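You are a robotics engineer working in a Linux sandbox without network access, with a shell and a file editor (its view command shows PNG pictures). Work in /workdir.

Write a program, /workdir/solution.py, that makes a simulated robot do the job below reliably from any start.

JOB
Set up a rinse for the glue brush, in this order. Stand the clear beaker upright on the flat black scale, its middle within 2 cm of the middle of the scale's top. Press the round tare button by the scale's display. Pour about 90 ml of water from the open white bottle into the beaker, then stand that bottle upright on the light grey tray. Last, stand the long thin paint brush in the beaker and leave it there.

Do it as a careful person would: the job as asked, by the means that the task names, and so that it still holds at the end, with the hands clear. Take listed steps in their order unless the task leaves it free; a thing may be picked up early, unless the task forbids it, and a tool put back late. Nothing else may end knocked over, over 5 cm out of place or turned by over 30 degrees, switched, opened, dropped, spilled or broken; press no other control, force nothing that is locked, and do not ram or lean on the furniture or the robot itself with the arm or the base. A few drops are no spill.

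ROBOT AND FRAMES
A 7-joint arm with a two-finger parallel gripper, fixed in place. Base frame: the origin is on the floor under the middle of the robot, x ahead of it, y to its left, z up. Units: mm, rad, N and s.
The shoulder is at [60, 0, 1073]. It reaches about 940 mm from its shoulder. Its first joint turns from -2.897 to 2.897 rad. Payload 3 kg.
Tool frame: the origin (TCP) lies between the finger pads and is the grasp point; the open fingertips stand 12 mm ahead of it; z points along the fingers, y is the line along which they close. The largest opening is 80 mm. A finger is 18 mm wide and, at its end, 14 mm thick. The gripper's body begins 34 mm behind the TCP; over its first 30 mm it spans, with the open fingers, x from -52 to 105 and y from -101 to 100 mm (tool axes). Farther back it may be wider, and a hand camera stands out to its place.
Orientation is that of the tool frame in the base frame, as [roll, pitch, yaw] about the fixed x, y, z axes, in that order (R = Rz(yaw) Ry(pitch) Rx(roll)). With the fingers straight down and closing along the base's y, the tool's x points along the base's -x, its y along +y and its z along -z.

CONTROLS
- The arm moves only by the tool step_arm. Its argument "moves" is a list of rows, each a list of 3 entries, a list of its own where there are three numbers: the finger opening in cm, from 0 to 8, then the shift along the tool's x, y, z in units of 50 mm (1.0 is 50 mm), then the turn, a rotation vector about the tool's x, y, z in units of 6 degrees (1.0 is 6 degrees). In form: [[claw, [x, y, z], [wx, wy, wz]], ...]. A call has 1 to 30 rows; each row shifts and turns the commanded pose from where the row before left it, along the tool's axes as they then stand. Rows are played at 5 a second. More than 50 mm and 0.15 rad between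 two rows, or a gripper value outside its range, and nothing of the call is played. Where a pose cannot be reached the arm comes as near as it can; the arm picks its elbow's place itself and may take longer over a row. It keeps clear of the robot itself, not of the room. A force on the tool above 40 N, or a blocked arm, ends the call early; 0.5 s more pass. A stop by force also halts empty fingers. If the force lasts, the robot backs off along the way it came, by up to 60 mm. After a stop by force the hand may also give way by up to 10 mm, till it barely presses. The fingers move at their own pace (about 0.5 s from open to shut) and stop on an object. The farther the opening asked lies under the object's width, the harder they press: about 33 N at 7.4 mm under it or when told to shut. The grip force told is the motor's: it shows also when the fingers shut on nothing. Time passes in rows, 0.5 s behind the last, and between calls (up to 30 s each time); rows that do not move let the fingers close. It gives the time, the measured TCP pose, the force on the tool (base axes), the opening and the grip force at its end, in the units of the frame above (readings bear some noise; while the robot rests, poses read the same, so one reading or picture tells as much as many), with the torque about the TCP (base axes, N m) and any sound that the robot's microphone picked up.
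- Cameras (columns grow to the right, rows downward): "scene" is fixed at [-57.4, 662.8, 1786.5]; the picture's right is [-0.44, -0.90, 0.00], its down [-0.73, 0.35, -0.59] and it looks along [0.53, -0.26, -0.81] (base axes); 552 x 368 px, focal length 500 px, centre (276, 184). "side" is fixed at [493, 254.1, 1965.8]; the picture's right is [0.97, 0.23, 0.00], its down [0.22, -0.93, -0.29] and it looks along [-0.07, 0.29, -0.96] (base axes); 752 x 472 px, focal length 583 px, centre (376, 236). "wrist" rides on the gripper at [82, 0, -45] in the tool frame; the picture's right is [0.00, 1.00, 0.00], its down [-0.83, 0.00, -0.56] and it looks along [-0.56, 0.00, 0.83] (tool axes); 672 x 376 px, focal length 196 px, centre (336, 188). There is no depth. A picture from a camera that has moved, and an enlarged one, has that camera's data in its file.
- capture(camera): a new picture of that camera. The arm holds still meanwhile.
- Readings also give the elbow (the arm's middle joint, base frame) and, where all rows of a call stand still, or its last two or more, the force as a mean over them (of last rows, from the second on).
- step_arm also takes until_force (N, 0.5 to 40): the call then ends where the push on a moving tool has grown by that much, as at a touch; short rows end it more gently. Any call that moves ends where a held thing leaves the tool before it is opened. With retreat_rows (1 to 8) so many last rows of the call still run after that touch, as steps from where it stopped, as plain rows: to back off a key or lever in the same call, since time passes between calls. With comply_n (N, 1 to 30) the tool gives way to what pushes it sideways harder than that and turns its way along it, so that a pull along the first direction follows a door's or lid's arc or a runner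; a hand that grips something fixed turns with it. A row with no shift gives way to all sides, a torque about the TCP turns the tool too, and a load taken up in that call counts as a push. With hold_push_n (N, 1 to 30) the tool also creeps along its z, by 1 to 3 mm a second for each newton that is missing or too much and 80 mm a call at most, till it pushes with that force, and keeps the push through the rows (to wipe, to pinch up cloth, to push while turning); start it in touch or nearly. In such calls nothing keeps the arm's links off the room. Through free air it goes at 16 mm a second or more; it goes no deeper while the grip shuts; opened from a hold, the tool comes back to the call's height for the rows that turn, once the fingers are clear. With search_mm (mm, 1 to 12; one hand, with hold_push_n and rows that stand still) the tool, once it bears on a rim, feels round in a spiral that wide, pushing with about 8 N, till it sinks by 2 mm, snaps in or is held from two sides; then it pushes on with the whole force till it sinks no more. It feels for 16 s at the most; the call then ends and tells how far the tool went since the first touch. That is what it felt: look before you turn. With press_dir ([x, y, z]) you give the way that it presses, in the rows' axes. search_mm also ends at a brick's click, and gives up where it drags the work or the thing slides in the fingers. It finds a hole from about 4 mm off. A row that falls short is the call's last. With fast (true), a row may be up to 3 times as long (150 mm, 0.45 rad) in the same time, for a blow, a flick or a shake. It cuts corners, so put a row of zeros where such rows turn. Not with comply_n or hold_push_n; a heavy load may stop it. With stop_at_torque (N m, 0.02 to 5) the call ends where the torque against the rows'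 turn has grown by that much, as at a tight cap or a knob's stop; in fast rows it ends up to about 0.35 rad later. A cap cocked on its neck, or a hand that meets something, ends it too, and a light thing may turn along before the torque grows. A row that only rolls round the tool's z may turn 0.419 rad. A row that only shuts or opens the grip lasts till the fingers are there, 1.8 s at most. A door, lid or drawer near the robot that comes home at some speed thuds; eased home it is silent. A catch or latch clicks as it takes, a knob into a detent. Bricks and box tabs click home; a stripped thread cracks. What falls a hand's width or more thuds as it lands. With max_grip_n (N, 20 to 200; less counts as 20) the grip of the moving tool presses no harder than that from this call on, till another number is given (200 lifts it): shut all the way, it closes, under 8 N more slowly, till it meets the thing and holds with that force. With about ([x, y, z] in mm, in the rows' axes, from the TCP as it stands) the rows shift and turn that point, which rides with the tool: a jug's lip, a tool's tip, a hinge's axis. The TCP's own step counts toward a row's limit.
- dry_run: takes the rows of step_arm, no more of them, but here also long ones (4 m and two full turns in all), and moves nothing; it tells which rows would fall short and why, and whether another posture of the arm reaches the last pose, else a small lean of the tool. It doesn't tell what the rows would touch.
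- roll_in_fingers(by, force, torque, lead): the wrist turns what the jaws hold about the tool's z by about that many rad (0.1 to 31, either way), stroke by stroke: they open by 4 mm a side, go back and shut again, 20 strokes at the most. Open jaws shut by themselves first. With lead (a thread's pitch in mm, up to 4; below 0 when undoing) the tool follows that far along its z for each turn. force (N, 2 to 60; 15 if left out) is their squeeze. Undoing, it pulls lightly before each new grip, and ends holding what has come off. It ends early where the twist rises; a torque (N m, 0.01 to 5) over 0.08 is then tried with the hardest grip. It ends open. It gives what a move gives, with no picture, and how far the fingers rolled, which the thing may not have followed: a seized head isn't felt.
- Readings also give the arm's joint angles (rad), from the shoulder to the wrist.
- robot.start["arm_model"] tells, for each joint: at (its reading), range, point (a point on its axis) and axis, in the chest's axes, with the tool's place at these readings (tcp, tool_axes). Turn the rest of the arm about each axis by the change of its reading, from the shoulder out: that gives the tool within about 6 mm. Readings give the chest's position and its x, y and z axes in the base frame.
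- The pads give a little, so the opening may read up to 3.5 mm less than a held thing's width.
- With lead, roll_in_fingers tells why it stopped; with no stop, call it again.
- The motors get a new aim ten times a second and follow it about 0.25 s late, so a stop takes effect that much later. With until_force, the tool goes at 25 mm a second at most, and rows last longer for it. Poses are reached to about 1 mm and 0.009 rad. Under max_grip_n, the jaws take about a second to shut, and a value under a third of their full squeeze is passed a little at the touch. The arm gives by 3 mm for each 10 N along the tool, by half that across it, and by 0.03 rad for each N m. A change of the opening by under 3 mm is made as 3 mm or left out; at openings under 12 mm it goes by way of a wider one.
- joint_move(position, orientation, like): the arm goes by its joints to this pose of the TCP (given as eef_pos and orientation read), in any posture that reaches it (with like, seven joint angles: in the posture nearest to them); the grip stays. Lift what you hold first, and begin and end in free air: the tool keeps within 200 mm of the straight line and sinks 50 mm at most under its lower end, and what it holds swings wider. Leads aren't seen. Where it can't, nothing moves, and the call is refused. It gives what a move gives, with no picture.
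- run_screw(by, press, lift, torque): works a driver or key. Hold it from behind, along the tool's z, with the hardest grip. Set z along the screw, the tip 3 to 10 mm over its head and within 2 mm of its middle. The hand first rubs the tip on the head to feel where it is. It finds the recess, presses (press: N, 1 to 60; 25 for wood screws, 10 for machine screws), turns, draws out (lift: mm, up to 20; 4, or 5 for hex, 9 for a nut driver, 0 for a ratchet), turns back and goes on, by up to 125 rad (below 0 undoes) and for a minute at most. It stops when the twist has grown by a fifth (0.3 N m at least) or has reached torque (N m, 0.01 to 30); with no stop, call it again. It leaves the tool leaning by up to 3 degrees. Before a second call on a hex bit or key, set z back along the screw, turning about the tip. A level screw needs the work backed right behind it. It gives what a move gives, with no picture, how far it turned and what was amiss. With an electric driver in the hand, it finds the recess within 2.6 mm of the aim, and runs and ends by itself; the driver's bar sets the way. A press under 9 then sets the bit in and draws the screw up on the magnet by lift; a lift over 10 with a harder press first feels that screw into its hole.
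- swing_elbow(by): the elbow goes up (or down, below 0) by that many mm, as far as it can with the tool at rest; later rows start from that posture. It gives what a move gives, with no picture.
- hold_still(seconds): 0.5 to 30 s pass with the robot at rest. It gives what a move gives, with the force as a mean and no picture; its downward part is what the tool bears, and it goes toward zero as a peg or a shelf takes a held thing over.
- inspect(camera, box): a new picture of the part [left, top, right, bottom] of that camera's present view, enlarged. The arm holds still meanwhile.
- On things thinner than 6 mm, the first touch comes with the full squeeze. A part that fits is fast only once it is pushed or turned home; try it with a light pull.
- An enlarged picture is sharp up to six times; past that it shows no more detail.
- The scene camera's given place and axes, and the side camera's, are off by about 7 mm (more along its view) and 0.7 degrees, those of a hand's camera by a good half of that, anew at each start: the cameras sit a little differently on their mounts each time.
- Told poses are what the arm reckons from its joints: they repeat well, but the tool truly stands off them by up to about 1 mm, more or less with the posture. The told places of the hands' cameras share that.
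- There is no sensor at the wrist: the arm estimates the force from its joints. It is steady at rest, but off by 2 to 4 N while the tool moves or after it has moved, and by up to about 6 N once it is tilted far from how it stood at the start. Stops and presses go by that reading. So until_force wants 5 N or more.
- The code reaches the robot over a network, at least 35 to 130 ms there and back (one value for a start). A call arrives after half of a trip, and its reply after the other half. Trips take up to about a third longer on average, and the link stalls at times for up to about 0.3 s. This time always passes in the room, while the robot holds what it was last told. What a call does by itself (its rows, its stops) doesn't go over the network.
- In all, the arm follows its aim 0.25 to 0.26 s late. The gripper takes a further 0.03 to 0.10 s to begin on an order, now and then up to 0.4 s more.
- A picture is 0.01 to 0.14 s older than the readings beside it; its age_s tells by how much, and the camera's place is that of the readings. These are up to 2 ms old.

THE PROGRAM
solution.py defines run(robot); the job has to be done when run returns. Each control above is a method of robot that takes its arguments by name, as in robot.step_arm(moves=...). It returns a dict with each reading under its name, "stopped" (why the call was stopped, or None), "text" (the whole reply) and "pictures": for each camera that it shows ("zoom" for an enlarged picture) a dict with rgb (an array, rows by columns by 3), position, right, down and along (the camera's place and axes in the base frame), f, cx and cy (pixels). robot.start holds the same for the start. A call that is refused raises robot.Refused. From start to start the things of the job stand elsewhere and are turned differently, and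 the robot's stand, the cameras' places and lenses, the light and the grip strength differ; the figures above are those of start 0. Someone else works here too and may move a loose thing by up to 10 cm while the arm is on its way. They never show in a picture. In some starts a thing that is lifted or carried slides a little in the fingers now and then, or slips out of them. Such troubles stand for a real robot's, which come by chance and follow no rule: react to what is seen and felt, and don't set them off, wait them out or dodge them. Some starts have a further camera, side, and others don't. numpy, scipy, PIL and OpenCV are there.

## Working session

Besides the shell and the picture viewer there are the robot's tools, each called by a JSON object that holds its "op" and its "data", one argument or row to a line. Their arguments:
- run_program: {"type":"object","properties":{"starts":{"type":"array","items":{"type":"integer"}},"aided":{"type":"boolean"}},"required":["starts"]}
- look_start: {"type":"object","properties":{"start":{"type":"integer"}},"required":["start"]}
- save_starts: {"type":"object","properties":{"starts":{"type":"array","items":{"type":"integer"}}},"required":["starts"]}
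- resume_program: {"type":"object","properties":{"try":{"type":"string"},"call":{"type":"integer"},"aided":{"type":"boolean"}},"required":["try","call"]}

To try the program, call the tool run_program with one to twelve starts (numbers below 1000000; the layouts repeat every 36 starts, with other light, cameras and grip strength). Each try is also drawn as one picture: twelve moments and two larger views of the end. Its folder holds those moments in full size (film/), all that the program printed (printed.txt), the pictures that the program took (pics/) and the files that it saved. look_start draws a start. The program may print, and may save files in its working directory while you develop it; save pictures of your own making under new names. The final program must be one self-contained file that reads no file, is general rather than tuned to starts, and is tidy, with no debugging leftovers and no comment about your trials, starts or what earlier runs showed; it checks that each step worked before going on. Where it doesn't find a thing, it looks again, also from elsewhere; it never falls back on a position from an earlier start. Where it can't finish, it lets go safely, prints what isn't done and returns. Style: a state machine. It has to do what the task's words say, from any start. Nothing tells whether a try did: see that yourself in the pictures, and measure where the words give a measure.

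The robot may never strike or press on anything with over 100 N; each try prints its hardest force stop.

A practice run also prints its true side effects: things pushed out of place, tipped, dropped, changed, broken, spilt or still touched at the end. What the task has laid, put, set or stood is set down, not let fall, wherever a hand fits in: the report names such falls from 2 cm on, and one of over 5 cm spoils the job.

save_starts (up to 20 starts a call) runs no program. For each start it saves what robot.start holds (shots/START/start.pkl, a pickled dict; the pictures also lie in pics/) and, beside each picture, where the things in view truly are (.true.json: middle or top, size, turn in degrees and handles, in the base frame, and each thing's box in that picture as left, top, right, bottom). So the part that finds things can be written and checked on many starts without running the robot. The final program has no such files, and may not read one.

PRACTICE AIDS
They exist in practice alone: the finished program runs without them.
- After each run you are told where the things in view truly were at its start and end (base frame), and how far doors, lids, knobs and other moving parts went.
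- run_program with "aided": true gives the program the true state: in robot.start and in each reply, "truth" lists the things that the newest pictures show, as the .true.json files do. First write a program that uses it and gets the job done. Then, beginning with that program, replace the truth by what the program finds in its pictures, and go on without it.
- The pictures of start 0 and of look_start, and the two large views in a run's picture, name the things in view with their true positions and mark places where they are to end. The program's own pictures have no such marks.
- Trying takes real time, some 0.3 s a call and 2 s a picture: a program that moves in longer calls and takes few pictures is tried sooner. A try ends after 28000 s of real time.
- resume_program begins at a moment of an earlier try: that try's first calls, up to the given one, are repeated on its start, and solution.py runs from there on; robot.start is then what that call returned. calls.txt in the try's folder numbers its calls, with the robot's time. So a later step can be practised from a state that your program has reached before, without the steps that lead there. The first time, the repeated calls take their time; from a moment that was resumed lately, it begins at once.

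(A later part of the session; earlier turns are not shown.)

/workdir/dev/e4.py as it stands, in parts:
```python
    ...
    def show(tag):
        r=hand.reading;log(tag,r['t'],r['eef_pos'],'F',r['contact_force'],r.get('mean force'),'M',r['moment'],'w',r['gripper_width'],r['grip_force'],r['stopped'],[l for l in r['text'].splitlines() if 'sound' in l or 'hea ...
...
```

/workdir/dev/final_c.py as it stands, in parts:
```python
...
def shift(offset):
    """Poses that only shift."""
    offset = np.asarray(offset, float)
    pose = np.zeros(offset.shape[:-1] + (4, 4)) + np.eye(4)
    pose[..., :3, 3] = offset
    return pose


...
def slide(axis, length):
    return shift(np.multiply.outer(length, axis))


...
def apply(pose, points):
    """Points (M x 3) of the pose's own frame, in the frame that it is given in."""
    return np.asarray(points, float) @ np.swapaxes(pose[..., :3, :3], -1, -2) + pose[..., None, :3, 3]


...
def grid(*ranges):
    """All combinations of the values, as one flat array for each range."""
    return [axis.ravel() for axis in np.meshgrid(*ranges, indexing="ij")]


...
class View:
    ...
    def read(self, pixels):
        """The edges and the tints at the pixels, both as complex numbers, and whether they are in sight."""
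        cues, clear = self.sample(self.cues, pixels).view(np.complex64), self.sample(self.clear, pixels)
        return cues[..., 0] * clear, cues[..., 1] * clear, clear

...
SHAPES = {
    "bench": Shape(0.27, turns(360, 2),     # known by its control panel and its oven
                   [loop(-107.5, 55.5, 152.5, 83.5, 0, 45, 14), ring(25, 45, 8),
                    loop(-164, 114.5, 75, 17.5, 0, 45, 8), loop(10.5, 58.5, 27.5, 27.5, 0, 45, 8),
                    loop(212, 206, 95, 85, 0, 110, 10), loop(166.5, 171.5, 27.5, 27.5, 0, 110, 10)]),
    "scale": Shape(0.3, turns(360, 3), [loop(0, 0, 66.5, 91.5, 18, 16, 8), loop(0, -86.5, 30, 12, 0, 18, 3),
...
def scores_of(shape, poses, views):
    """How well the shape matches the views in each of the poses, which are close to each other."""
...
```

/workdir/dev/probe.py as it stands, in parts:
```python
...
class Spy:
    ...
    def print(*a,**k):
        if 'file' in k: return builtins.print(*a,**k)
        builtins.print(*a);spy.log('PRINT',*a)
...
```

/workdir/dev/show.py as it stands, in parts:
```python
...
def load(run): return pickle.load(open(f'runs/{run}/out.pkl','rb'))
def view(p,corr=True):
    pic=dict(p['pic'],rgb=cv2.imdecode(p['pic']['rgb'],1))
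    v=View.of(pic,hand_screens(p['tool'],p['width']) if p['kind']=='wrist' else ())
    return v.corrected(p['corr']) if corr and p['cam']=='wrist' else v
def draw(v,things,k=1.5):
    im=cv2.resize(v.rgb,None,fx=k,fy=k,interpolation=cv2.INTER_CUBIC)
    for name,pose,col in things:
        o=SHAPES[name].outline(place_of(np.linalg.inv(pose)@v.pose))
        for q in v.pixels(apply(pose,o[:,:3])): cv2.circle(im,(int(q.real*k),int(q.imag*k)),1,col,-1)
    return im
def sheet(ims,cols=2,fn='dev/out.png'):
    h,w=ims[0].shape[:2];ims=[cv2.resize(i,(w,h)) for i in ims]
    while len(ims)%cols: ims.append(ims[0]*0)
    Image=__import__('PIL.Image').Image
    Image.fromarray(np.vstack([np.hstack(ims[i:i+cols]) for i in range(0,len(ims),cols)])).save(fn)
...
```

```bash
cd /workdir; cat src/e1_view.py src/e4_eye.py; cat dev/x11.py; cat dev/show.py; cat dev/t4.py; cat dev/mk.sh; ls dev
```

```text
# ------------------------------------------------------------------ pictures

STRIPE_SIDES = np.array([[0, -8, 0], [0, 8, 0]])


@dataclass
class View:
    """A picture with the pose of its camera, whose z looks ahead."""
    rgb: np.ndarray
    focal: float
    centre: np.ndarray
    pose: np.ndarray
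    screens: tuple = ()     # convex bodies that hide a part of it, as sets of points
    claimed: tuple = ()     # edges that belong to known things, as sets of points with their tangents

    @staticmethod
    def of(picture, screens=()):
        pose = shift(picture["position"])
        pose[:3, :3] = np.transpose([picture["right"], picture["down"], picture["along"]])
        return View(picture["rgb"], picture["f"], np.array([picture["cx"], picture["cy"]]), pose, screens)

    def corrected(self, correction):
        return replace(self, pose=self.pose @ correction)

    def behind(self, points):
        return replace(self, screens=(*self.screens, points))

    @cached_property
    def half(self):
        rgb = cv2.resize(self.rgb, None, fx=0.5, fy=0.5, interpolation=cv2.INTER_AREA)
        return replace(self, rgb=rgb, focal=self.focal / 2, centre=self.centre / 2)

    def reduced(self, points, mm):
        """The view, reduced till so many mm at the nearest of the points span only a few pixels."""
        span = self.focal * mm / length(points - place_of(self.pose)).min()
        return self.half.reduced(points, mm) if span > 3 and len(self.rgb) > 60 else self

    def pixels(self, points):
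        """Where the points show, as complex numbers: column + row * 1j."""
        local = (points - place_of(self.pose)) @ self.pose[:3, :3]
        spots = self.centre + self.focal * local[..., :2] / np.maximum(local[..., 2:], 1e-3)
        return np.clip(spots[..., 0], -1e4, 1e4) + 1j * np.clip(spots[..., 1], -1e4, 1e4)

    @staticmethod
    def sample(image, pixels):
        """The image's values at a 2D array of pixels; zero outside."""
        return cv2.remap(image, (pixels.real - 0.5).astype(np.float32), (pixels.imag - 0.5).astype(np.float32),
                         cv2.INTER_LINEAR)

    @cached_property
    def clear(self):
        """One where the picture is neither hidden nor claimed, else zero."""
        mask = np.zeros(self.rgb.shape[:2], np.float32)
        mask[1:-1, 1:-1] = 1
        for points in self.screens:
            cv2.fillConvexPoly(mask, cv2.convexHull(as_pairs(self.pixels(points)).astype(np.int32)), 0)
        for edges in self.claimed:
            dashes = self.pixels(edges[:, None, :3] + edges[:, None, 3:] * [[-5], [5]])
            cv2.polylines(mask, list(as_pairs(dashes).astype(np.int32)), False, 0, 2)
        return cv2.erode(mask, np.ones((3, 3)))

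    @cached_property
    def cues(self):
        """Per pixel: crisp edges, as a vector at twice their normal's angle, then brightness and warmth of colour."""
        colour = cv2.GaussianBlur(np.log(self.rgb + np.float32(25)), None, 0.7)
        slopes = cv2.Sobel(colour, -1, 1, 0) + 1j * cv2.Sobel(colour, -1, 0, 1)
        tensor = cv2.GaussianBlur(as_pairs((slopes ** 2).sum(2)), None, 0.7)
        power = length(tensor)[..., None] + 1e-9
        edges = tensor / power * np.log1p(np.sqrt(power / (4 * np.median(power) + 0.003)))
        tints = np.dstack([colour.mean(2), colour[..., 0] - colour[..., 2]])
        return np.dstack([edges - cv2.GaussianBlur(edges, None, 3.0),
                          tints - cv2.GaussianBlur(tints, None, 20.0)]).astype(np.float32)

    def read(self, pixels):
        """The edges and the tints at the pixels, both as complex numbers, and whether they are in sight."""
        cues, clear = self.sample(self.cues, pixels).view(np.complex64), self.sample(self.clear, pixels)
        return cues[..., 0] * clear, cues[..., 1] * clear, clear

    def match(self, poses, edges):
        """How well edges show at the points (with their tangents) in each pose, and whether they are in sight."""
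        pixels = self.pixels(apply(poses, edges[..., :3]))
        along = self.pixels(apply(poses, edges[..., :3] + edges[..., 3:])) - pixels
        found, _, clear = self.read(pixels)
        return np.tanh(-(found * np.exp(-2j * np.angle(along))).real), clear

    def stripe(self, poses, points, tint):
        """How well the points stand out by the tint from both sides in each pose, and whether they are in sight."""
        (_, middle, clear), *sides = [self.read(self.pixels(apply(poses, points + side)))
                                      for side in (0, *STRIPE_SIDES)]
        contrast = np.min([((middle - side[1]) * np.conj(tint)).real for side in sides], 0)
        return 0.4 * np.tanh(3 * contrast) * clear, clear

    def hollow(self, poses, edge):
        """How clearly the ring shows in each pose as the edge of a hole, which is darker inside."""
        inward = 0.35 * np.cross(Z, edge[:, 3:])
        (_, outer, clear), (_, inner, _) = [self.read(self.pixels(apply(poses, edge[:, :3] + side)))
                                            for side in (-inward, inward)]
        return (np.tanh(7 * (outer - inner).real) * (clear == 1)).mean(1) / np.maximum(clear.mean(1), 0.6)


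def as_pairs(numbers):
    return np.stack([numbers.real, numbers.imag], -1)


def hand_screens(tool, opening):
    """The corners of the blocks that make up the fingers and the palm."""
    blocks = [np.transpose(grid((-20, 20), (-101, 101), (-34, -40)))]
    for side in (-1, 1):
        for (inner, outer, z), (back_inner, back_outer, back_z) in (((0, 13, 12), (0, 15, -8)),
                                                                    ((5, 16, -4), (10, 28, -34))):
            blocks.append([(x, side * (opening / 2 + y), depth) for x in (-10, 10)
                           for y, depth in ((inner, z), (outer, z), (back_inner, back_z), (back_outer, back_z))])
    return tuple(apply(tool, corners) for corners in blocks)


def level_grid(centre, size, cell, height):
    """A square grid of points at this height, with x along its rows."""
    ticks = cell * (np.arange(size) - size // 2)
    return np.dstack(np.broadcast_arrays(centre[0] + ticks, centre[1] + ticks[:, None], height)).astype(np.float32)


def landmarks(view, centre):
    """Small marks on the bench, seen as from above: their places, rays in the camera's frame and descriptors."""
    points = level_grid(centre, 920, 1.3, BENCH_Z + 30)
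    pixels = view.pixels(points)
    plan = view.sample(cv2.cvtColor(view.rgb, cv2.COLOR_RGB2GRAY), pixels)
    sift = cv2.SIFT_create(contrastThreshold=0.025)
    marks = sift.detect(plan, view.sample(view.clear, pixels).astype(np.uint8))
    upright = {mark.pt: cv2.KeyPoint(*mark.pt, mark.size, 0, 0, mark.octave) for mark in marks if mark.size < 12}
    if len(upright) < 5:
        return None
    marks, descriptors = sift.compute(plan, list(upright.values()))
    places = points[0, 0] + 1.3 * np.array([(mark.pt[0] - 0.25, mark.pt[1] - 0.25, 0) for mark in marks])
    return places, unit(apply(inv(view.pose), places)), descriptors


def calibrate(views, centre):
    """How the hand camera truly sits against its told pose, so that the rays to marks seen twice meet."""
    seen = [(view, *marks) for view in views if (marks := landmarks(view, centre))]
    pairs = []
    for (a, a_places, a_rays, a_looks), (b, b_places, b_rays, b_looks) in combinations(seen, 2):
        unlike = cdist(a_looks, b_looks)
        unlike[cdist(a_places, b_places) > 130] = 1e3
        other, (best, second) = unlike.argmin(1), np.partition(unlike, 1)[:, :2].T
        sure = (unlike.argmin(0)[other] == np.arange(len(other))) & (best < 0.8 * second) & (best < 300)
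        pairs.append((a.pose, a_rays[sure], b.pose, b_rays[other[sure]]))
    if sum(len(pair[1]) for pair in pairs) < 30:
        return np.eye(4)

    def correction(values):
        return shift(values[:3]) @ spin(values[3:])

    def misses(values):
        found = []
        for a, a_rays, b, b_rays in pairs:
            a, b = a @ correction(values), b @ correction(values)
            base = unit(place_of(b) - place_of(a))
            a_rays, b_rays = a_rays @ a[:3, :3].T, b_rays @ b[:3, :3].T
            found.append(np.cross(a_rays, b_rays) @ base
                         / np.hypot(length(np.cross(a_rays, base)), length(np.cross(b_rays, base))))
        return np.concatenate(found)

    values, spread = np.zeros(6), np.array([4, 4, 8, 0.008, 0.008, 0.008])
    for noise in (0.03, 0.015, 0.008, 0.004, 0.002, 0.002, 0.002):
        weights = 1 / np.hypot(noise, misses(values))
        values = least_squares(lambda v: np.r_[misses(v) * weights, v / spread], values, x_scale=spread).x
    return correction(values)


# ------------------------------------------------------------------ looking

class Eye:
    """Takes the pictures."""

    def __init__(self, robot, hand):
        self.robot, self.hand = robot, hand
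        self.views = {camera: View.of(picture) for camera, picture in robot.start["pictures"].items()}
        self.cameras = sorted(self.views)
        self.mount = inv(hand.pose) @ self.views["wrist"].pose
        self.correction = np.eye(4)

    def snap(self):
        """A view from the hand, with the camera's pose as it is told."""
        picture = self.robot.capture(camera="wrist")["pictures"]["wrist"]
        return View.of(picture, hand_screens(self.hand.pose, self.hand.width))

    def look(self):
        return self.snap().corrected(self.correction)

    def enlarge(self, camera, point, reach):
        """An enlarged view of what lies within reach of the point, or None if that is out of the picture."""
        view = self.views[camera]
        if camera == "wrist":
            view = replace(view, pose=self.hand.pose @ self.mount)
        size, spot = np.array(view.rgb.shape[1::-1]), as_pairs(view.pixels(point))
        if (spot < 0).any() or (spot > size).any():
            return None
        half = size / 2 * np.clip(2 * reach * view.focal / length(point - place_of(view.pose)) / size[1], 1 / 6, 0.7)
        middle = np.clip(spot, half, size - half)
        box = np.r_[middle - half, middle + half].astype(int).tolist()
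        zoom = View.of(self.robot.inspect(camera=camera, box=box)["pictures"]["zoom"])
        return zoom.corrected(self.correction) if camera == "wrist" else zoom

    def grams(self, scale):
        """What the display shows to the first camera that can read it, or None."""
        for camera in self.cameras:
            view = self.enlarge(camera, apply(scale, [DISPLAY_MIDDLE])[0], 55)
            grams = view and read_display(view, scale)
            if grams is not None:
                self.cameras.sort(key=lambda other: other != camera)
                return grams
        return None


exec(open('dev/show.py').read().split("if __name__")[0])
import os
for run,a,b in (('040_start21',77,87),('040_start407205',68,77)):
    for c in pickle.load(open(f'runs/{run}/calls.pkl','rb')):
        if a<=c['n']<=b and c['eef_pos']: print(c['n'],c['name'],c['t'],c['eef_pos'],c['contact_force'],c['gripper_width'],c['T']['bottle']['centre'],c['T']['bottle']['tilt'],c['text'].split('grip_force')[1][:8])
for d in sorted(glob.glob('runs/0[234]*_start*')):
    if not os.path.exists(d+'/out.pkl') or int(d[5:8])<21: continue
    P=pickle.load(open(d+'/out.pkl','rb'))
    for name,cen in (('bottle',74),('beaker',37.5)):
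        H=[p for p in P if p['held']==name and p['kind']=='wrist' and name in p['T']]
        E=np.array([apply(inv(p['tool']@p['grip']),[p['T'][name]['centre']])[0,2]-cen for p in H])
        if len(E) and abs(E).max()>4.5: print(d[5:],name,len(H),' '.join(f'{e:.0f}' for e in E[:60]),'w',' '.join(f"{p['width']:.1f}" for p in H[:3]))
"""show.py run n1 n2 ...: wrist pictures with the believed outlines drawn"""
import sys,pickle,glob,time
exec(''.join(open(f).read() for f in sorted(glob.glob('src/[a-g]*.py'))))
np.set_printoptions(precision=1,suppress=True,linewidth=200)
NM={'beaker':'beaker','scale':'bench scale','bottle':'rinse water bottle','tray':'parts tray','brush':'small paint brush'}
def load(run): return pickle.load(open(f'runs/{run}/out.pkl','rb'))
def view(p,corr=True):
    pic=dict(p['pic'],rgb=cv2.imdecode(p['pic']['rgb'],1))
    v=View.of(pic,hand_screens(p['tool'],p['width']) if p['kind']=='wrist' else ())
    return v.corrected(p['corr']) if corr and p['cam']=='wrist' else v
def draw(v,things,k=1.5):
    im=cv2.resize(v.rgb,None,fx=k,fy=k,interpolation=cv2.INTER_CUBIC)
    for name,pose,col in things:
        o=SHAPES[name].outline(place_of(np.linalg.inv(pose)@v.pose))
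        for q in v.pixels(apply(pose,o[:,:3])): cv2.circle(im,(int(q.real*k),int(q.imag*k)),1,col,-1)
    return im
def sheet(ims,cols=2,fn='dev/out.png'):
    h,w=ims[0].shape[:2];ims=[cv2.resize(i,(w,h)) for i in ims]
    while len(ims)%cols: ims.append(ims[0]*0)
    Image=__import__('PIL.Image').Image
    Image.fromarray(np.vstack([np.hstack(ims[i:i+cols]) for i in range(0,len(ims),cols)])).save(fn)
if __name__=='__main__': pass
import sys,time;sys.path.insert(0,'dev');sys.path.insert(0,'.')
exec(''.join(open('src/'+f).read() for f in ['a_head.py','b_things.py','c_plan.py','e1_view.py','e2_match.py','f_ways.py']))
from tt import truth,start
import pickle,os
np.set_printoptions(precision=1,suppress=True,linewidth=200)
NM={'beaker':'beaker','scale':'bench scale','bottle':'rinse water bottle','tray':'parts tray','brush':'small paint brush'}
BENCH=pickle.load(open('dev/bench.pkl','rb'))
def places(s):
    s%=36;T=truth(s);P={k:shift([*T[n]['centre'][:2],900])@turn(Z,deg(T[n]['yaw'])) for k,n in NM.items()}
    P['bench']=np.array(BENCH[s]);return P
if __name__=='__main__':
  for s in map(int,sys.argv[1:]) if len(sys.argv)>1 else range(36):
    st=start(s);P=places(s);pl=Planner(Arm(st),P);q=np.array(st['joint angles']);out=[]
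    spot=raised(P['scale'],18);tray=raised(P['tray'],7)
    def bot(r):
        r=pour_from(r,P['scale'],P['beaker'])
        return set_on(r[np.argsort(r.cost)[:8]],'bottle',tray)
    for name,gs,on,dest in [('beaker',beaker_grasps,lambda r:set_on(r,'beaker',spot),spot),('bottle',bottle_grasps,bot,tray),('brush',brush_grasps,lambda r:lean_in(r,P['beaker']),None)]:
        t=time.time()
        try:
            r=plan_pick(pl,q,name,gs,on);W=r.places[0]
            x=f" z2 {W[8,2,3]-900:.0f} disp {np.degrees(np.arccos(np.sin(yaw_of(W[6])-yaw_of(P['scale'])))):.0f}" if name=='bottle' else ''
            out.append(f"{name[:3]} c{r.cost[0]:.1f} g{r.gap[0]:.0f} z{W[4,2,3]-900:.0f}{x} {time.time()-t:.0f}s");q=r.first[0]
        except Trouble as e: out.append(f'{name} FAIL {e}')
        if dest is not None: P[name]=dest
    print(s,' | '.join(out),flush=True)
cd /workdir; cat src/[a-g]*.py > solution.py; [ "$1" = final ] || cat dev/probe.py >> solution.py; python -c "import ast;ast.parse(open('solution.py').read())"; wc -l solution.py
al_tray.png
arm.py
b1.py
b2.py
b3.py
b4.py
b5.py
b6.py
base.py
bench.pkl
cal1.py
e1.py
e2.py
e3.py
e4.py
e5.py
e6.py
ed.py
final_a.py
final_b.py
final_c.py
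h1.py
h2.py
held.pkl
mk.sh
mk4.py
mont.py
o1.py
o2.py
o3.py
out.png
out2.png
p0.txt
p1.txt
probe.py
sab.py
sab_brush.py
sab_resume.py
sab_rim.py
sabmk.py
sh2.py
show.py
src_a
src_b
src_c
src_v1
sum.sh
t1.py
t10.py
t11.py
t12.py
t13.py
t14.py
t15.py
t16.py
t17.py
t18.py
t2.py
t3.py
t4.py
t5.py
t6.py
t7.py
t8.py
t9.py
tmp.py
v1.py
v10.py
v11.py
v12.py
v13.py
v14.py
v15.py
v16.py
v17.py
v17_016_start1.pkl
v17_018_start0.pkl
v18.py
v19.py
v2.py
v20.py
v21.py
v22.py
v23.py
v3.py
v8.py
v9.py
vv.py
w1.py
w10.py
w11.py
w12.py
w13.py
w14.py
w15.py
w16.py
w17.py
w18.py
w19.py
w2.py
w20.py
w21.py
w22.py
w23.py
w3.py
w4.py
w5.py
w6.py
w7.py
w7_0.pkl
w7_1.pkl
w8.py
w9.py
x1.py
x10.py
x11.py
x2.py
x3.py
x4.py
x5.py
x6.py
x7.py
x8.py
x9.py
```

```bash
cd /workdir; cat src/e2_match.py; cat dev/probe.py; timeout 500 python dev/x11.py 2>&1 | cut -c1-260
```

```text
# ------------------------------------------------------------ finding things

SKIN_POINTS = 48    # round a turned body


def loop(x, y, half_x, half_y, rounding, z, spacing):
    """Points round a level rectangle with rounded corners, and the tangents there."""
    angles = np.linspace(0, 2 * np.pi, 240, endpoint=False) + 1e-3
    corners = np.c_[x + half_x * np.sign(np.cos(angles)), y + half_y * np.sign(np.sin(angles))]
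    path = (corners + max(rounding, 1e-3) * np.c_[np.cos(angles), np.sin(angles)]) @ [1, 1j]
    path = np.append(path, path[0])
    along = np.append(0, np.cumsum(abs(np.diff(path))))
    marks = np.arange(spacing / 2, along[-1], spacing)
    points, ahead = np.interp(marks, along, path), np.interp(marks + 0.01, along, path)
    return np.c_[as_pairs(points), np.full(len(marks), z), unit(as_pairs(ahead - points)), 0 * marks]


def ring(radius, z, spacing):
    return loop(0, 0, 0, 0, radius, z, spacing)


def line(start, end, count):
    """Points on a straight edge, and the tangents there."""
    return np.c_[np.linspace(start, end, count), np.tile(unit(np.subtract(end, start)), (count, 1))]


def skin(profile, spacing):
    """Points on a turned body with this (height, radius) profile, and the normals there."""
    heights, radii = np.transpose(profile)
    z, angles = grid(np.arange(heights[0] + spacing / 2, heights[-1], spacing), turns(360, 360 / SKIN_POINTS))
    slope = np.interp(z + 0.5, heights, radii) - np.interp(z - 0.5, heights, radii)
    outward = np.c_[np.cos(angles), np.sin(angles)]
    return np.c_[outward * np.interp(z, heights, radii)[:, None], z, unit(np.c_[outward, -slope])]


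def posed(pose, points):
    """Points with a direction at each, of the pose's own frame."""
    return np.c_[apply(pose, points[:, :3]), points[:, 3:] @ pose[:3, :3].T]


@dataclass
class Shape:
    """What a thing looks like."""
    needed: float               # the score that a match must reach
    yaws: np.ndarray            # the turns that it can be told apart in
    edges: list                 # in pieces that lie at about one height each
    skin: np.ndarray = None     # a turned body, whose outline depends on the view
    sides: tuple = ()           # that outline from straight above, if it is lying
    stripes: tuple = ()         # points, and the tint (brightness + warmth * 1j) by which they stand out along y
    neck: float = 0.0           # the height of a part that matches well even if the thing leans

    @cached_property
    def points(self):
        return np.vstack([*self.edges, *self.sides])[:, :3]

    @cached_property
    def hull(self):
        return self.points if self.skin is None else np.vstack([self.points, self.skin[:, :3]])

    def outline(self, eye):
        """Points and tangents of the edges that show from this place in the thing's frame."""
        if self.skin is None:
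            return np.vstack(self.edges)
        sight = unit(self.skin[:, :3] - eye)
        slant = (sight * self.skin[:, 3:]).sum(1).reshape(-1, SKIN_POINTS)
        slant = slant + np.roll(slant, 1, 1)
        grazing = (slant * np.roll(slant, -1, 1) < 0).ravel()
        return np.vstack([*self.edges, np.c_[self.skin[:, :3], np.cross(self.skin[:, 3:], sight)][grazing]])


BEAKER_RINGS = [ring(28.7, BEAKER_HEIGHT, 2.5), ring(26, 2, 4)]
BEAKER_SKIN = skin([(3, 26), (73, 28.5)], 3)
BOTTLE_SKIN = skin([(0, 29), (96, 29), (106, 26.5), (129, 13)], 4)
BORE_ENDS = [ring(11.6, BOTTLE_HEIGHT, 2), ring(11.85, 128, 2)]     # inside the bottle's neck
BRUSH_SKIN = skin([(-112, 1.3), (-70, 2.6), (0, 3.4), (25, 4.2), (52, 3.3), (84, 2.7), (92, 3.2), (112, 0.5)], 5)
HANDLE, BRISTLES = (np.linspace([-100, 0, 5], [50, 0, 5], 31), -1), (np.linspace([86, 0, 5], [107, 0, 5], 12), 1j)
NO_MATCH = (np.eye(4), 0.0)

SHAPES = {
    "bench": Shape(0.27, turns(360, 2),     # known by its control panel and its oven
                   [loop(-107.5, 55.5, 152.5, 83.5, 0, 45, 14), ring(25, 45, 8),
                    loop(-164, 114.5, 75, 17.5, 0, 45, 8), loop(10.5, 58.5, 27.5, 27.5, 0, 45, 8),
                    loop(212, 206, 95, 85, 0, 110, 10), loop(166.5, 171.5, 27.5, 27.5, 0, 110, 10)]),
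    "scale": Shape(0.3, turns(360, 3), [loop(0, 0, 66.5, 91.5, 18, 16, 8), loop(0, -86.5, 30, 12, 0, 18, 3),
                                        loop(55, -86, 0, 0, 9, 21, 5)]),
    "tray": Shape(0.2, turns(180, 4), [loop(0, 0, 64.5, 39.5, 3, 9.5, 4), loop(0, 0, 22.5, 38, 0, 4, 7)]),
    "bottle": Shape(0.2, turns(1, 1), [ring(11.4, BOTTLE_HEIGHT, 2), ring(15.2, 130, 5)], BOTTLE_SKIN, neck=135),
    "brush": Shape(0.15, turns(360, 2), [line([x, -1.5, 7], [x, 1.5, 7], 5) for x in (53, 84.5)],
                   posed(slide(Z, BRUSH_AXIS) @ turn(Y, np.pi / 2), BRUSH_SKIN),
                   [line([-80, y, BRUSH_AXIS], [50, y, BRUSH_AXIS], 23) for y in (-3.4, 3.4)], [HANDLE, BRISTLES]),
    "beaker": Shape(0.2, turns(1, 1), BEAKER_RINGS, BEAKER_SKIN),
    "fallen beaker": Shape(0.2, turns(360, 6),
                           [arc for edge in BEAKER_RINGS
                            for arc in np.array_split(np.roll(posed(ON_ITS_SIDE, edge), len(edge) // 8, 0), 4)],
                           posed(ON_ITS_SIDE, BEAKER_SKIN),
                           [line([-34, 27 * side, 28], [35, 29.5 * side, 30], 24) for side in (-1, 1)]),
}


def weight_of(counts, views):
    """What sums over so many sightings are divided by: a little more, so that a glimpse counts for less."""
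    return np.maximum(counts, 0.6) + 0.15 * len(views)


def outline_in(view, shape, pose):
    return shape.outline(place_of(inv(pose) @ view.pose))


def scores_of(shape, poses, views):
    """How well the shape matches the views in each of the poses, which are close to each other."""
    sums, counts = np.zeros((2, 1 + len(shape.stripes), len(poses)))
    for view in views:
        parts = [view.match(poses, outline_in(view, shape, poses[len(poses) // 2])),
                 *(view.stripe(poses, *stripe) for stripe in shape.stripes)]
        sums += [match.mean(1) for match, _ in parts]
        counts += [clear.mean(1) for _, clear in parts]
    return (sums / weight_of(counts, views)).mean(0)


def in_sight(shape, pose, view):
    """Whether the view shows most of the shape in this pose."""
    return view.match(pose[None], outline_in(view, shape, pose))[1].mean() > 0.55


def fit(shape, pose, views):
    """Climbs, on the level, to the pose that matches best; also tells its score."""
    ticks = np.arange(-2, 3)
    x, y, twist = grid(ticks, ticks, ticks if len(shape.yaws) > 1 else [0])
    views = [view.reduced(apply(pose, shape.points), 2) for view in views]
    for step in (2, 1, 0.5, 0.25):
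        poses = shift(step * np.c_[x, y, 0 * x]) @ pose @ turn(Z, step * twist / 100)
        scores = scores_of(shape, poses, views) - 1e-6 * length(np.c_[x, y, twist])
        pose = poses[scores.argmax()]
    return pose, scores.max()


def with_lean(shape, match, views):
    """The match, improved by a lean about the shape's neck if it has one; that takes several views."""
    if not shape.neck or len(views) < 2 or match is NO_MATCH:
        return match
    pose, neck = match[0], slide(Z, shape.neck)
    upright = best = fit(shape, shift(np.r_[place_of(pose @ neck)[:2], pose[2, 3]]), views)
    x, y = grid(np.arange(-7, 8), np.arange(-7, 8))
    for step in deg([3, 0.6]):
        poses = best[0] @ neck @ spin(step * np.c_[x, y, 0 * x]) @ inv(neck)
        poses[:, 2, 3] = pose[2, 3]
        best = fit(shape, poses[scores_of(shape, poses, views).argmax()], views)
    return best if score_of(best) > score_of(upright) + 0.05 else upright


def differ(shape, pose, other, mm):
    """Whether the two poses put some part of the shape further apart than that."""
    return length(apply(pose, shape.hull) - apply(other, shape.hull)).max() > mm


def from_above(views, points):
    """The spectra of the views' mean edges and tints on a level grid, with the edges' angles as seen from above."""
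    edge_sum, tint_sum, count = 0, 0, 0
    for view in views:
        pixels = view.pixels(points)
        edges, tints, clear = view.read(pixels)
        by_y, by_x = np.gradient(pixels)
        normal = np.exp(-0.5j * np.angle(edges))
        turned = np.exp(2j * np.arctan2((normal * by_y).real, (normal * by_x).real))
        edge_sum, tint_sum, count = edge_sum + np.tanh(abs(edges)) * turned, tint_sum + tints, count + clear
    count = weight_of(count, views)
    return [fft.fft2((total / count).astype(np.complex64)) for total in (edge_sum, tint_sum)]


def stencil(shape):
    """The shape from above, in layers: for each height and cue (0 edges, 1 tints), points and their weights."""
    layers = defaultdict(list)
    for edge in (*shape.edges, *shape.sides):
        layers[round(edge[:, 2].mean()), 0].append((edge[:, :3], -(edge[:, 3] + 1j * edge[:, 4]) ** 2))
    for points, tint in shape.stripes:
        for side, share in zip((0, *STRIPE_SIDES), (40, -20, -20)):
            layers[round(points[0, 2]), 1].append((points + side, share * tint / len(points)))
    return layers


def candidates(shape, views, centre, reach):
    """The likely poses of the shape within reach of the centre and at its height, the likeliest first."""
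    radius, layers = length(shape.points[:, :2]).max(), stencil(shape)
    cell = 3.0 if radius > 100 else 2.0
    size = fft.next_fast_len(int(2 * (reach + radius + 25) / cell))
    views = [view.reduced(centre[None], cell) for view in views]
    maps = {z: from_above(views, level_grid(centre, size, cell, centre[2] + z)) for z in {z for z, _ in layers}}
    best, best_yaw = np.full((size, size), -np.inf), np.zeros((size, size))
    for yaw in shape.yaws:
        spectrum = 0
        for (z, cue), marks in layers.items():
            stamp = np.zeros((size, size), np.complex64)
            for points, weights in marks:
                columns, rows = np.round(apply(turn(Z, yaw), points)[:, :2] / cell).astype(int).T
                np.add.at(stamp, (rows, columns), weights * np.exp(2j * yaw * (cue == 0)))
            spectrum = spectrum + maps[z][cue] * fft.fft2(stamp).conj()
        scores = fft.ifft2(spectrum).real
        best_yaw[scores > best] = yaw
        best = np.maximum(best, scores)
    places = level_grid(centre, size, cell, centre[2])
    peaks = (best == cv2.dilate(best, np.ones((9, 9)))) & (abs(places - centre).max(2) <= reach)
    return (shift(places[peaks]) @ turn(Z, best_yaw[peaks]))[np.argsort(-best[peaks])[:500]]


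def search(shape, views, centre, reach, allowed):
    """The shape's best allowed pose near the centre, and its score."""
    poses = candidates(shape, views, centre, reach)
    fits = [fit(shape, pose, views) for pose in poses[allowed(poses)][:10]]
    if fits and shape.sides:
        fits.append(fit(shape, max(fits, key=score_of)[0] @ turn(Z, np.pi), views))
    return max(fits, key=score_of, default=NO_MATCH)


def score_of(match):
    return match[1]




# ---- development probes
import pickle, time, traceback
NM={'beaker':'beaker','scale':'bench scale','bottle':'rinse water bottle','tray':'parts tray','brush':'small paint brush'}
np.set_printoptions(precision=1, suppress=True, linewidth=200)
CEN={'beaker':37.5,'bottle':74,'brush':5}
class Spy:
    def __init__(s,robot): s.r=robot;s.start=robot.start;s.Refused=robot.Refused;s.T={};s.pics=[];s.calls=[];s.f=open('log.txt','w');s.t=0;s.n=0;s.job=None;s.last={};s.rel=None;s.see(robot.start)
    def log(s,*a): print(f'[{s.n} {s.t:.0f}s]',*a,file=s.f,flush=True)
    def held(s): return s.job.hold.name if s.job and s.job.hold else None
    def see(s,r):
        for t in r.get('truth') or []:
            for k,n in NM.items():
                if t['name']==n:
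                    o=s.T.get(k)
                    if o and s.job and k!=s.held() and length(np.subtract(o['centre'],t['centre']))>3 and s.last.get(k)!='held': s.log('TRUTH MOVED',k,o['centre'],o['yaw'],'->',t['centre'],t['yaw'],'tilt',t['tilt'])
                    s.T[k]=t;s.last[k]='held' if s.held()==k else ''
                    if s.held()==k and 'eef_pos' in r:
                        P=shift(r['eef_pos']);P[:3,:3]=Rotation.from_euler('xyz',r['orientation']).as_matrix()
                        rel=apply(inv(P),[t['centre']])[0]
                        if s.rel is None or s.rel[0] is not s.job.hold: s.rel=(s.job.hold,rel,rel)
                        elif length(rel-s.rel[2])>2.2: s.log('TRUE SLIDE',k,rel-s.rel[2],'total',rel-s.rel[1],'tilt',t['tilt'],'z',t['centre'][2],'w',r['gripper_width']);s.rel=(s.rel[0],s.rel[1],rel)
    def __getattr__(s,name):
        def call(**k):
            r=getattr(s.r,name)(**k);s.n+=1;s.t=r.get('t',s.t);s.see(r)
            s.calls.append(dict(n=s.n,name=name,t=s.t,state=s.state,held=s.held(),T=dict(s.T),**{q:r.get(q) for q in('eef_pos','orientation','contact_force','gripper_width','stopped','joint angles','text')}))
            if r.get('stopped'): s.log('STOP',name,r['stopped'][:110],r['eef_pos'],r['contact_force'],r['gripper_width'])
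            for l in r['text'].splitlines():
                if l.startswith('heard'): s.log(l)
            for c,p in (r.get('pictures') or {}).items():
                j=s.job;s.pics.append(dict(n=s.n,cam=k.get('camera'),kind=c,pic=dict(p,rgb=cv2.imencode('.png',p['rgb'])[1]) if c!='zoom' else dict(p,rgb=cv2.imencode('.jpg',p['rgb'])[1]),tool=j.hand.pose,width=j.hand.width,T=dict(s.T),state=s.state,held=s.held(),grip=j.hold.grip.copy() if j.hold else None,places=dict(j.places),corr=j.eye.correction))
            return r
        return call
def run(robot):
    global print
    spy=Spy(robot);spy.state='';job=Job(spy);spy.job=job;t0=time.process_time()
    import builtins
    def print(*a,**k):
        if 'file' in k: return builtins.print(*a,**k)
        builtins.print(*a);spy.log('PRINT',*a)
    def err(k):
        if k not in spy.T or k not in job.places: return ''
        t=spy.T[k];d=(np.degrees(yaw_of(job.places[k]))-t['yaw']+90)%180-90
        return f"{k} {apply(job.places[k],[[0,0,CEN.get(k,0)]])[0,:2]-t['centre'][:2]}"+('' if k in('beaker','bottle') else f' {d:.1f}')
    def wrap(name):
        f=getattr(Job,name)
        def g(self,*a):
            spy.state=name;spy.log('STATE',name,f'cpu {time.process_time()-t0:.0f}');r=f(self,*a)
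            if name in('survey','recover','check'): spy.log('  errs',*[err(k) for k in NM],'corr',place_of(self.eye.correction))
            return r
        g.__name__=name;setattr(Job,name,g)
    for n in 'survey take_beaker place_beaker tare take_bottle pour place_bottle take_brush place_brush check recover give_up'.split(): wrap(n)
    notes=[]
    def note(cls,fn,tag):
        F=getattr(cls,fn)
        def g(self,name,*a):
            r=F(self,name,*a);notes.append(f"{tag.format(name)}{r[1]:.2f}");return r
        setattr(cls,fn,g)
    note(Things,'own_match',' {} ');note(Things,'best_match','/')
    def logged(cls,fn,extra):
        F=getattr(cls,fn)
        def g(self,*a):
            notes.clear()
            try: return F(self,*a)
            finally: spy.log('  '+fn,''.join(notes),*extra(*a))
        setattr(cls,fn,g)
    logged(Worker,'watch',lambda *names:['|',*[err(k) for k in names]])
    logged(Things,'find',lambda name,*a:[name])
    L=Things.locate
    def locate(self,name,views):
        if len(views)==1: return L(self,name,views)
        notes.clear();r=L(self,name,views);spy.log('  locate',''.join(notes),r);return r
    Things.locate=locate
    H=Hold.follow
    def follow(self,view,tool):
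        g0=self.grip
        try: H(self,view,tool)
        finally:
          if self.grip is not g0:
            p=tool@self.grip;t=spy.T.get(self.name);ax=p[:3,0 if self.name=='brush' else 2]
            tl=np.degrees(np.arccos(np.clip(ax[2],-1,1)));tl=abs(tl-90) if self.name=='brush' else tl
            spy.log('  FOLLOWED',self.name,place_of(inv(g0)@self.grip),np.degrees(rotation_between(g0,self.grip)),f"err {apply(p,[[0,0,CEN[self.name]]])[0]-t['centre']} tilt {tl:.1f}/{t['tilt']}" if t else '')
    Hold.follow=follow
    G=Eye.grams
    def grams(self,sc):
        r=G(self,sc);spy.log('  grams',r,self.cameras[0],f"{job.tilt:.1f}" if job.hold else '');return r
    Eye.grams=grams
    SABOTAGE(job,spy)
    try: job.run()
    except Exception: spy.log(traceback.format_exc());raise
    finally: spy.log('END',f'cpu {time.process_time()-t0:.0f}');pickle.dump(spy.pics,open('out.pkl','wb'));pickle.dump(spy.calls,open('calls.pkl','wb'))
def SABOTAGE(job,spy): pass
78 step_arm 128.8 [287.2, 369.4, 984.9] [4.8, 2.5, 2.2] 79.7 [284.0, 369.0, 974.0] 0 : 0.0
jo
80 step_arm 130.3 [287.4, 369.1, 984.9] [4.6, 2.1, 2.5] 58.8 [284.0, 370.0, 974.0] 0 : 32.5
j
81 step_arm 132.2 [286.8, 369.4, 1023.3] [3.6, 2.4, -1.2] 57.8 [284.0, 369.0, 987.0] 1 : 33.1
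j
83 step_arm 133.6 [296.9, 375.5, 1022.3] [4.7, 2.9, -1.5] 57.8 [294.0, 375.0, 986.0] 0 : 33.1
j
85 step_arm 135.0 [306.3, 382.0, 1022.4] [4.2, 2.6, -1.2] 57.8 [304.0, 381.0, 986.0] 0 : 33.2
j
87 step_arm 136.5 [316.2, 388.2, 1023.0] [5.4, 1.4, -0.6] 57.8 [314.0, 387.0, 987.0] 0 : 33.0
j
69 step_arm 120.6 [491.4, 206.1, 984.8] [-0.1, -1.6, 2.6] 79.9 [489.0, 207.0, 974.0] 0 : 0.0
jo
71 step_arm 122.2 [491.3, 206.3, 985.1] [0.0, -1.7, 2.6] 57.8 [489.0, 208.0, 974.0] 0 : 44.0
j
72 step_arm 124.0 [490.8, 206.0, 1023.4] [0.6, 0.8, -0.9] 57.5 [489.0, 207.0, 987.0] 1 : 43.9
j
74 step_arm 125.5 [531.3, 221.9, 1022.6] [-1.6, -2.3, -1.1] 57.5 [529.0, 224.0, 987.0] 1 : 44.1
j
76 step_arm 126.9 [571.2, 237.6, 1023.1] [0.7, -0.6, 0.6] 57.5 [569.0, 239.0, 987.0] 1 : 44.4
j
021_start13 bottle 39 0 -0 0 0 -0 -1 0 0 0 0 -0 0 -0 0 -0 0 -5 -5 -5 -5 -5 -5 -6 -6 -6 -5 -2 -2 -1 -1 -1 -1 -1 -1 -1 -1 -1 -1 -1 w 59.0 59.0 59.0
021_start25 bottle 78 -1 -0 0 -1 -0 -0 0 -0 -0 -0 0 -1 0 1 -0 0 -0 -1 -1 -0 -1 -0 0 -1 -0 0 -0 6 6 6 6 6 6 6 6 6 7 6 6 6 6 6 11 11 11 -1 -0 -1 -1 0 -1 -1 -1 -0 -0 -1 -1 -1 -1 -1 w 59.8 59.8 59.8
022_start15 bottle 47 -0 -0 0 -0 -0 1 -0 -0 -0 0 0 0 -0 -0 1 1 0 1 1 0 -0 1 0 0 1 0 0 0 0 0 1 0 1 1 0 0 0 -6 -6 -6 -6 -6 -7 -6 -6 -5 -6 w 57.9 57.9 57.9
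022_start19 bottle 43 -37 0 -1 -1 1 0 0 -0 -0 0 1 2 2 2 2 2 2 3 2 2 2 2 2 2 3 2 2 2 2 2 0 -0 1 -0 0 0 -0 -0 0 -0 -0 -0 0 w 60.8 58.3 58.3
022_start24 bottle 41 -42 0 -0 0 -0 1 -1 -2 -2 -2 -3 -3 -3 -3 -3 -2 -2 -2 -2 -2 -2 -2 -2 -2 -2 -2 -2 -2 -2 -2 -2 -2 -3 -3 -2 -3 -2 -3 -3 -2 -3 w 44.5 59.7 59.7
022_start26 beaker 7 -8 -8 -8 -8 -8 -8 -8 w 58.7 58.7 58.5
025_start53 bottle 42 -38 1 0 0 0 -0 0 0 -0 -0 -0 0 -0 -0 -0 1 0 0 0 0 0 0 0 -0 0 0 -0 -0 0 1 1 0 1 -0 -0 0 0 0 -0 0 1 0 w 48.6 59.1 59.1
040_start21 bottle 42 -25 -25 -25 -25 -25 -25 -26 -27 -27 -27 -26 -27 -27 0 -0 1 -0 -0 0 0 -0 0 -0 -0 0 -0 -0 -1 0 -0 0 -0 -0 -0 -1 0 0 0 0 -0 0 -1 w 57.8 57.8 57.8
040_start407205 bottle 25 -25 -25 -25 -24 -25 -25 -25 -25 -25 -25 1 -0 0 -0 -0 0 -0 -1 -0 0 1 0 -0 -0 1 w 57.5 57.5 57.5
```

```bash
cd /workdir; cat > dev/x12.py <<'E'
exec(open('dev/show.py').read().split("if __name__")[0])
ims=[]
for run,idx in (('040_start21',[0,14]),('040_start407205',[0,11]),('022_start26',[0,3])):
    P=load(run);name='beaker' if run.startswith('022') else 'bottle'
    H=[p for p in P if p['held']==name and p['kind']=='wrist']
    for i in idx:
        p=H[i];v=view(p);ims.append(draw(v,[(name,p['tool']@p['grip'],(255,0,0))],1.2))
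sheet(ims)
E
python dev/x12.py
```

```text
(no output)
```

View /workdir/dev/out.png

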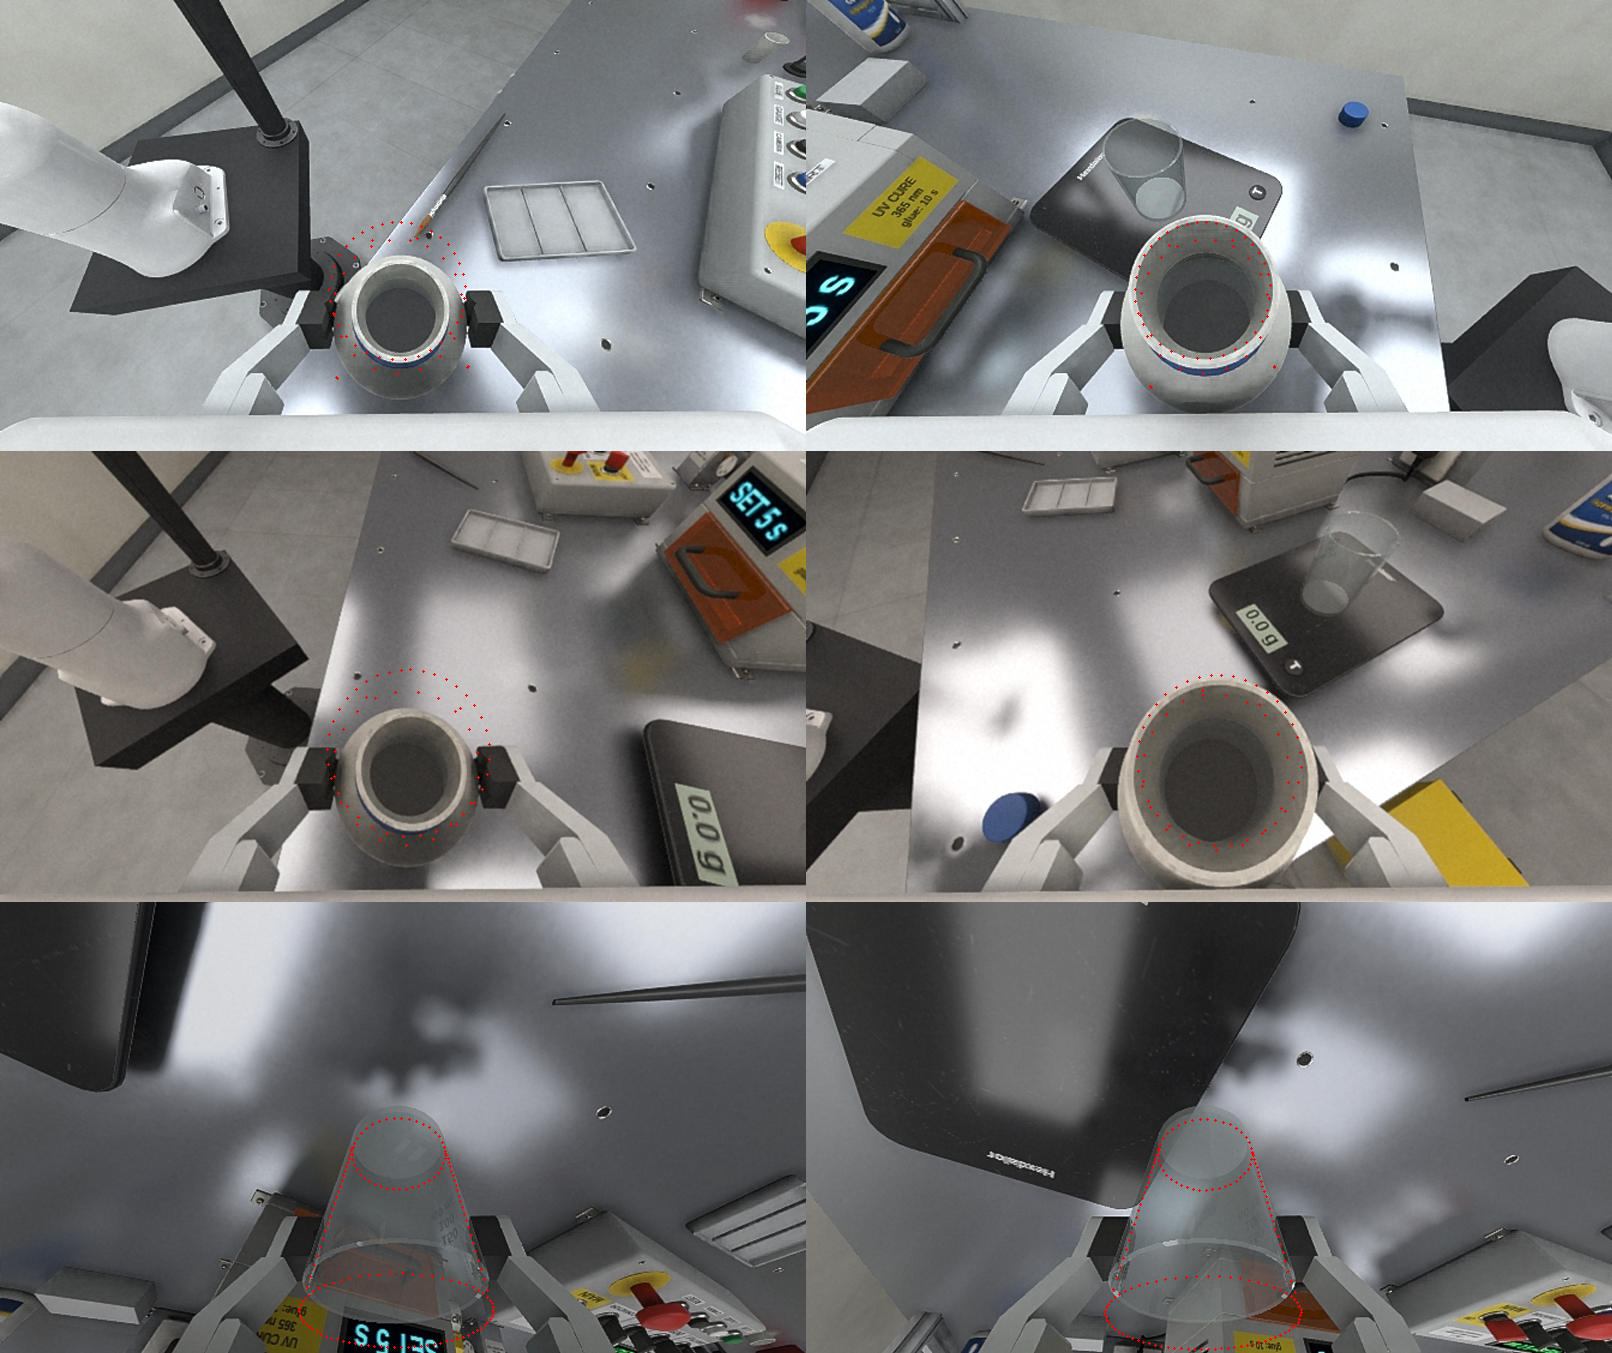

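```bash
cd /workdir; cat > dev/x13.py <<'E'
exec(open('dev/show.py').read().split("if __name__")[0])
import os
D=[]
for d in sorted(glob.glob('runs/0[234]*_start*')):
    if not os.path.exists(d+'/out.pkl') or int(d[5:8])<21: continue
    P=pickle.load(open(d+'/out.pkl','rb'))
    for p in P:
        if p['held'] in('beaker','bottle') and p['kind']=='wrist' and p['held'] in p['T'] and p['width']>40:
            cen=37.5 if p['held']=='beaker' else 74
            p['err']=apply(inv(p['tool']@p['grip']),[p['T'][p['held']]['centre']])[0]-[0,0,cen];p['run']=d[5:]
            p.pop('places');D.append(p)
print(len(D),sum(p['held']=='beaker' for p in D),len({p['run'] for p in D}))
pickle.dump([p for p in D if p['held']=='beaker'],open('/tmp/hb.pkl','wb'))
B=[p for p in D if p['held']=='bottle']
pickle.dump([p for i,p in enumerate(B) if i%3==0 or abs(p['err']).max()>4],open('/tmp/ho.pkl','wb'))
E
timeout 550 python dev/x13.py; ls -la /tmp/h?.pkl; df -h /tmp /workdir | cat
```

```text
2838 442 51
-rw-r--r-- 1 agent agent 144519497 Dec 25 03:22 /tmp/hb.pkl
-rw-r--r-- 1 agent agent 289401631 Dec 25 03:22 /tmp/ho.pkl
Filesystem      Size  Used Avail Use% Mounted on
/dev/vda        252G   13G   69G  16% /
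/dev/vda        252G   13G   69G  16% /
```

```bash
cd /workdir; cat > dev/x14.py <<'E'
exec(open('dev/show.py').read().split("if __name__")[0])
D=pickle.load(open('/tmp/hb.pkl','rb'))
sags=np.arange(-32,2.1,1.0)
R=[]
t=time.time()
for p in D:
    v=view(p);shape=SHAPES['beaker']
    row=[]
    for fake in (0,10,18,25):
        g=p['grip']@slide(Z,fake)
        sag,x=grid(sags,np.arange(-3,3.1,1.5))
        grips=g@shift(np.c_[x,0*x,sag])
        sc=scores_of(shape,p['tool']@grips,[v])
        b=sc.argmax();row.append((sag[b]+fake-p['err'][2],sc[b],sc[abs(sag)<=4].max()))
    R.append(row)
R=np.array(R);print(time.time()-t)
pickle.dump(R,open('/tmp/R.pkl','wb'))
np.set_printoptions(precision=2)
for k,fake in enumerate((0,10,18,25)):
    r=R[:,k];print(fake,'err pct',np.percentile(abs(r[:,0]),[50,90,97,100]),'best',np.percentile(r[:,1],[0,3,10,50]),'gain',np.percentile(r[:,1]-r[:,2],[0,3,10,50,90,97,100]))
for p,r in zip(D,R):
    if r[0,1]-r[0,2]>0.0: print(p['run'],p['n'],p['err'],r[0])
E
timeout 550 python dev/x14.py | head -60
```

```text
31.65686821937561
0 err pct [ 1.1   2.29  4.52 31.54] best [0.1  0.14 0.17 0.26] gain [0.   0.   0.   0.   0.   0.02 0.31]
10 err pct [ 1.1   2.8   4.94 24.54] best [0.09 0.14 0.17 0.26] gain [0.   0.05 0.08 0.15 0.25 0.29 0.37]
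18 err pct [ 1.1   2.6   4.5  15.55] best [0.09 0.14 0.17 0.26] gain [0.04 0.08 0.1  0.19 0.29 0.33 0.43]
25 err pct [ 1.1   2.5   3.9  11.31] best [0.08 0.14 0.17 0.26] gain [0.04 0.09 0.12 0.2  0.31 0.36 0.46]
021_start13 31 [1.26 0.12 0.1 ] [-15.1    0.19   0.17]
021_start13 35 [3.11 0.13 2.54] [-31.54   0.16   0.09]
021_start13 37 [ 3.74 -0.29  2.55] [-22.55   0.14   0.11]
021_start13 41 [3.06 0.24 2.55] [-24.55   0.13   0.11]
022_start26 30 [ 0.91  0.81 -7.5 ] [1.5  0.33 0.06]
022_start26 32 [ 0.7   0.84 -7.79] [0.79 0.2  0.08]
022_start26 34 [ 0.79  0.82 -8.3 ] [1.3  0.27 0.09]
022_start26 36 [ 0.87  0.83 -8.3 ] [0.3  0.26 0.07]
022_start26 38 [ 0.71  0.02 -8.  ] [1.   0.33 0.05]
022_start26 40 [ 0.57  0.58 -8.5 ] [1.5  0.36 0.1 ]
022_start26 42 [ 0.29  0.34 -8.2 ] [1.2  0.38 0.07]
024_start42 36 [-0.23 -0.35  0.5 ] [-5.5   0.25  0.25]
024_start42 38 [-0.26 -0.18 -0.11] [-4.89  0.27  0.27]
025_start69 30 [ 2.43 -0.61 -0.11] [-24.89   0.1    0.08]
025_start69 32 [ 2.56 -0.55  0.29] [-22.29   0.14   0.09]
025_start69 36 [ 2.77 -0.72  0.61] [-17.61   0.12   0.11]
035_start69 30 [ 2.16 -0.1   0.3 ] [-15.3    0.17   0.12]
035_start69 32 [ 2.55 -0.22  0.4 ] [-23.4    0.17   0.17]
035_start69 36 [ 2.23 -0.97 -0.1 ] [-16.9    0.15   0.13]
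```

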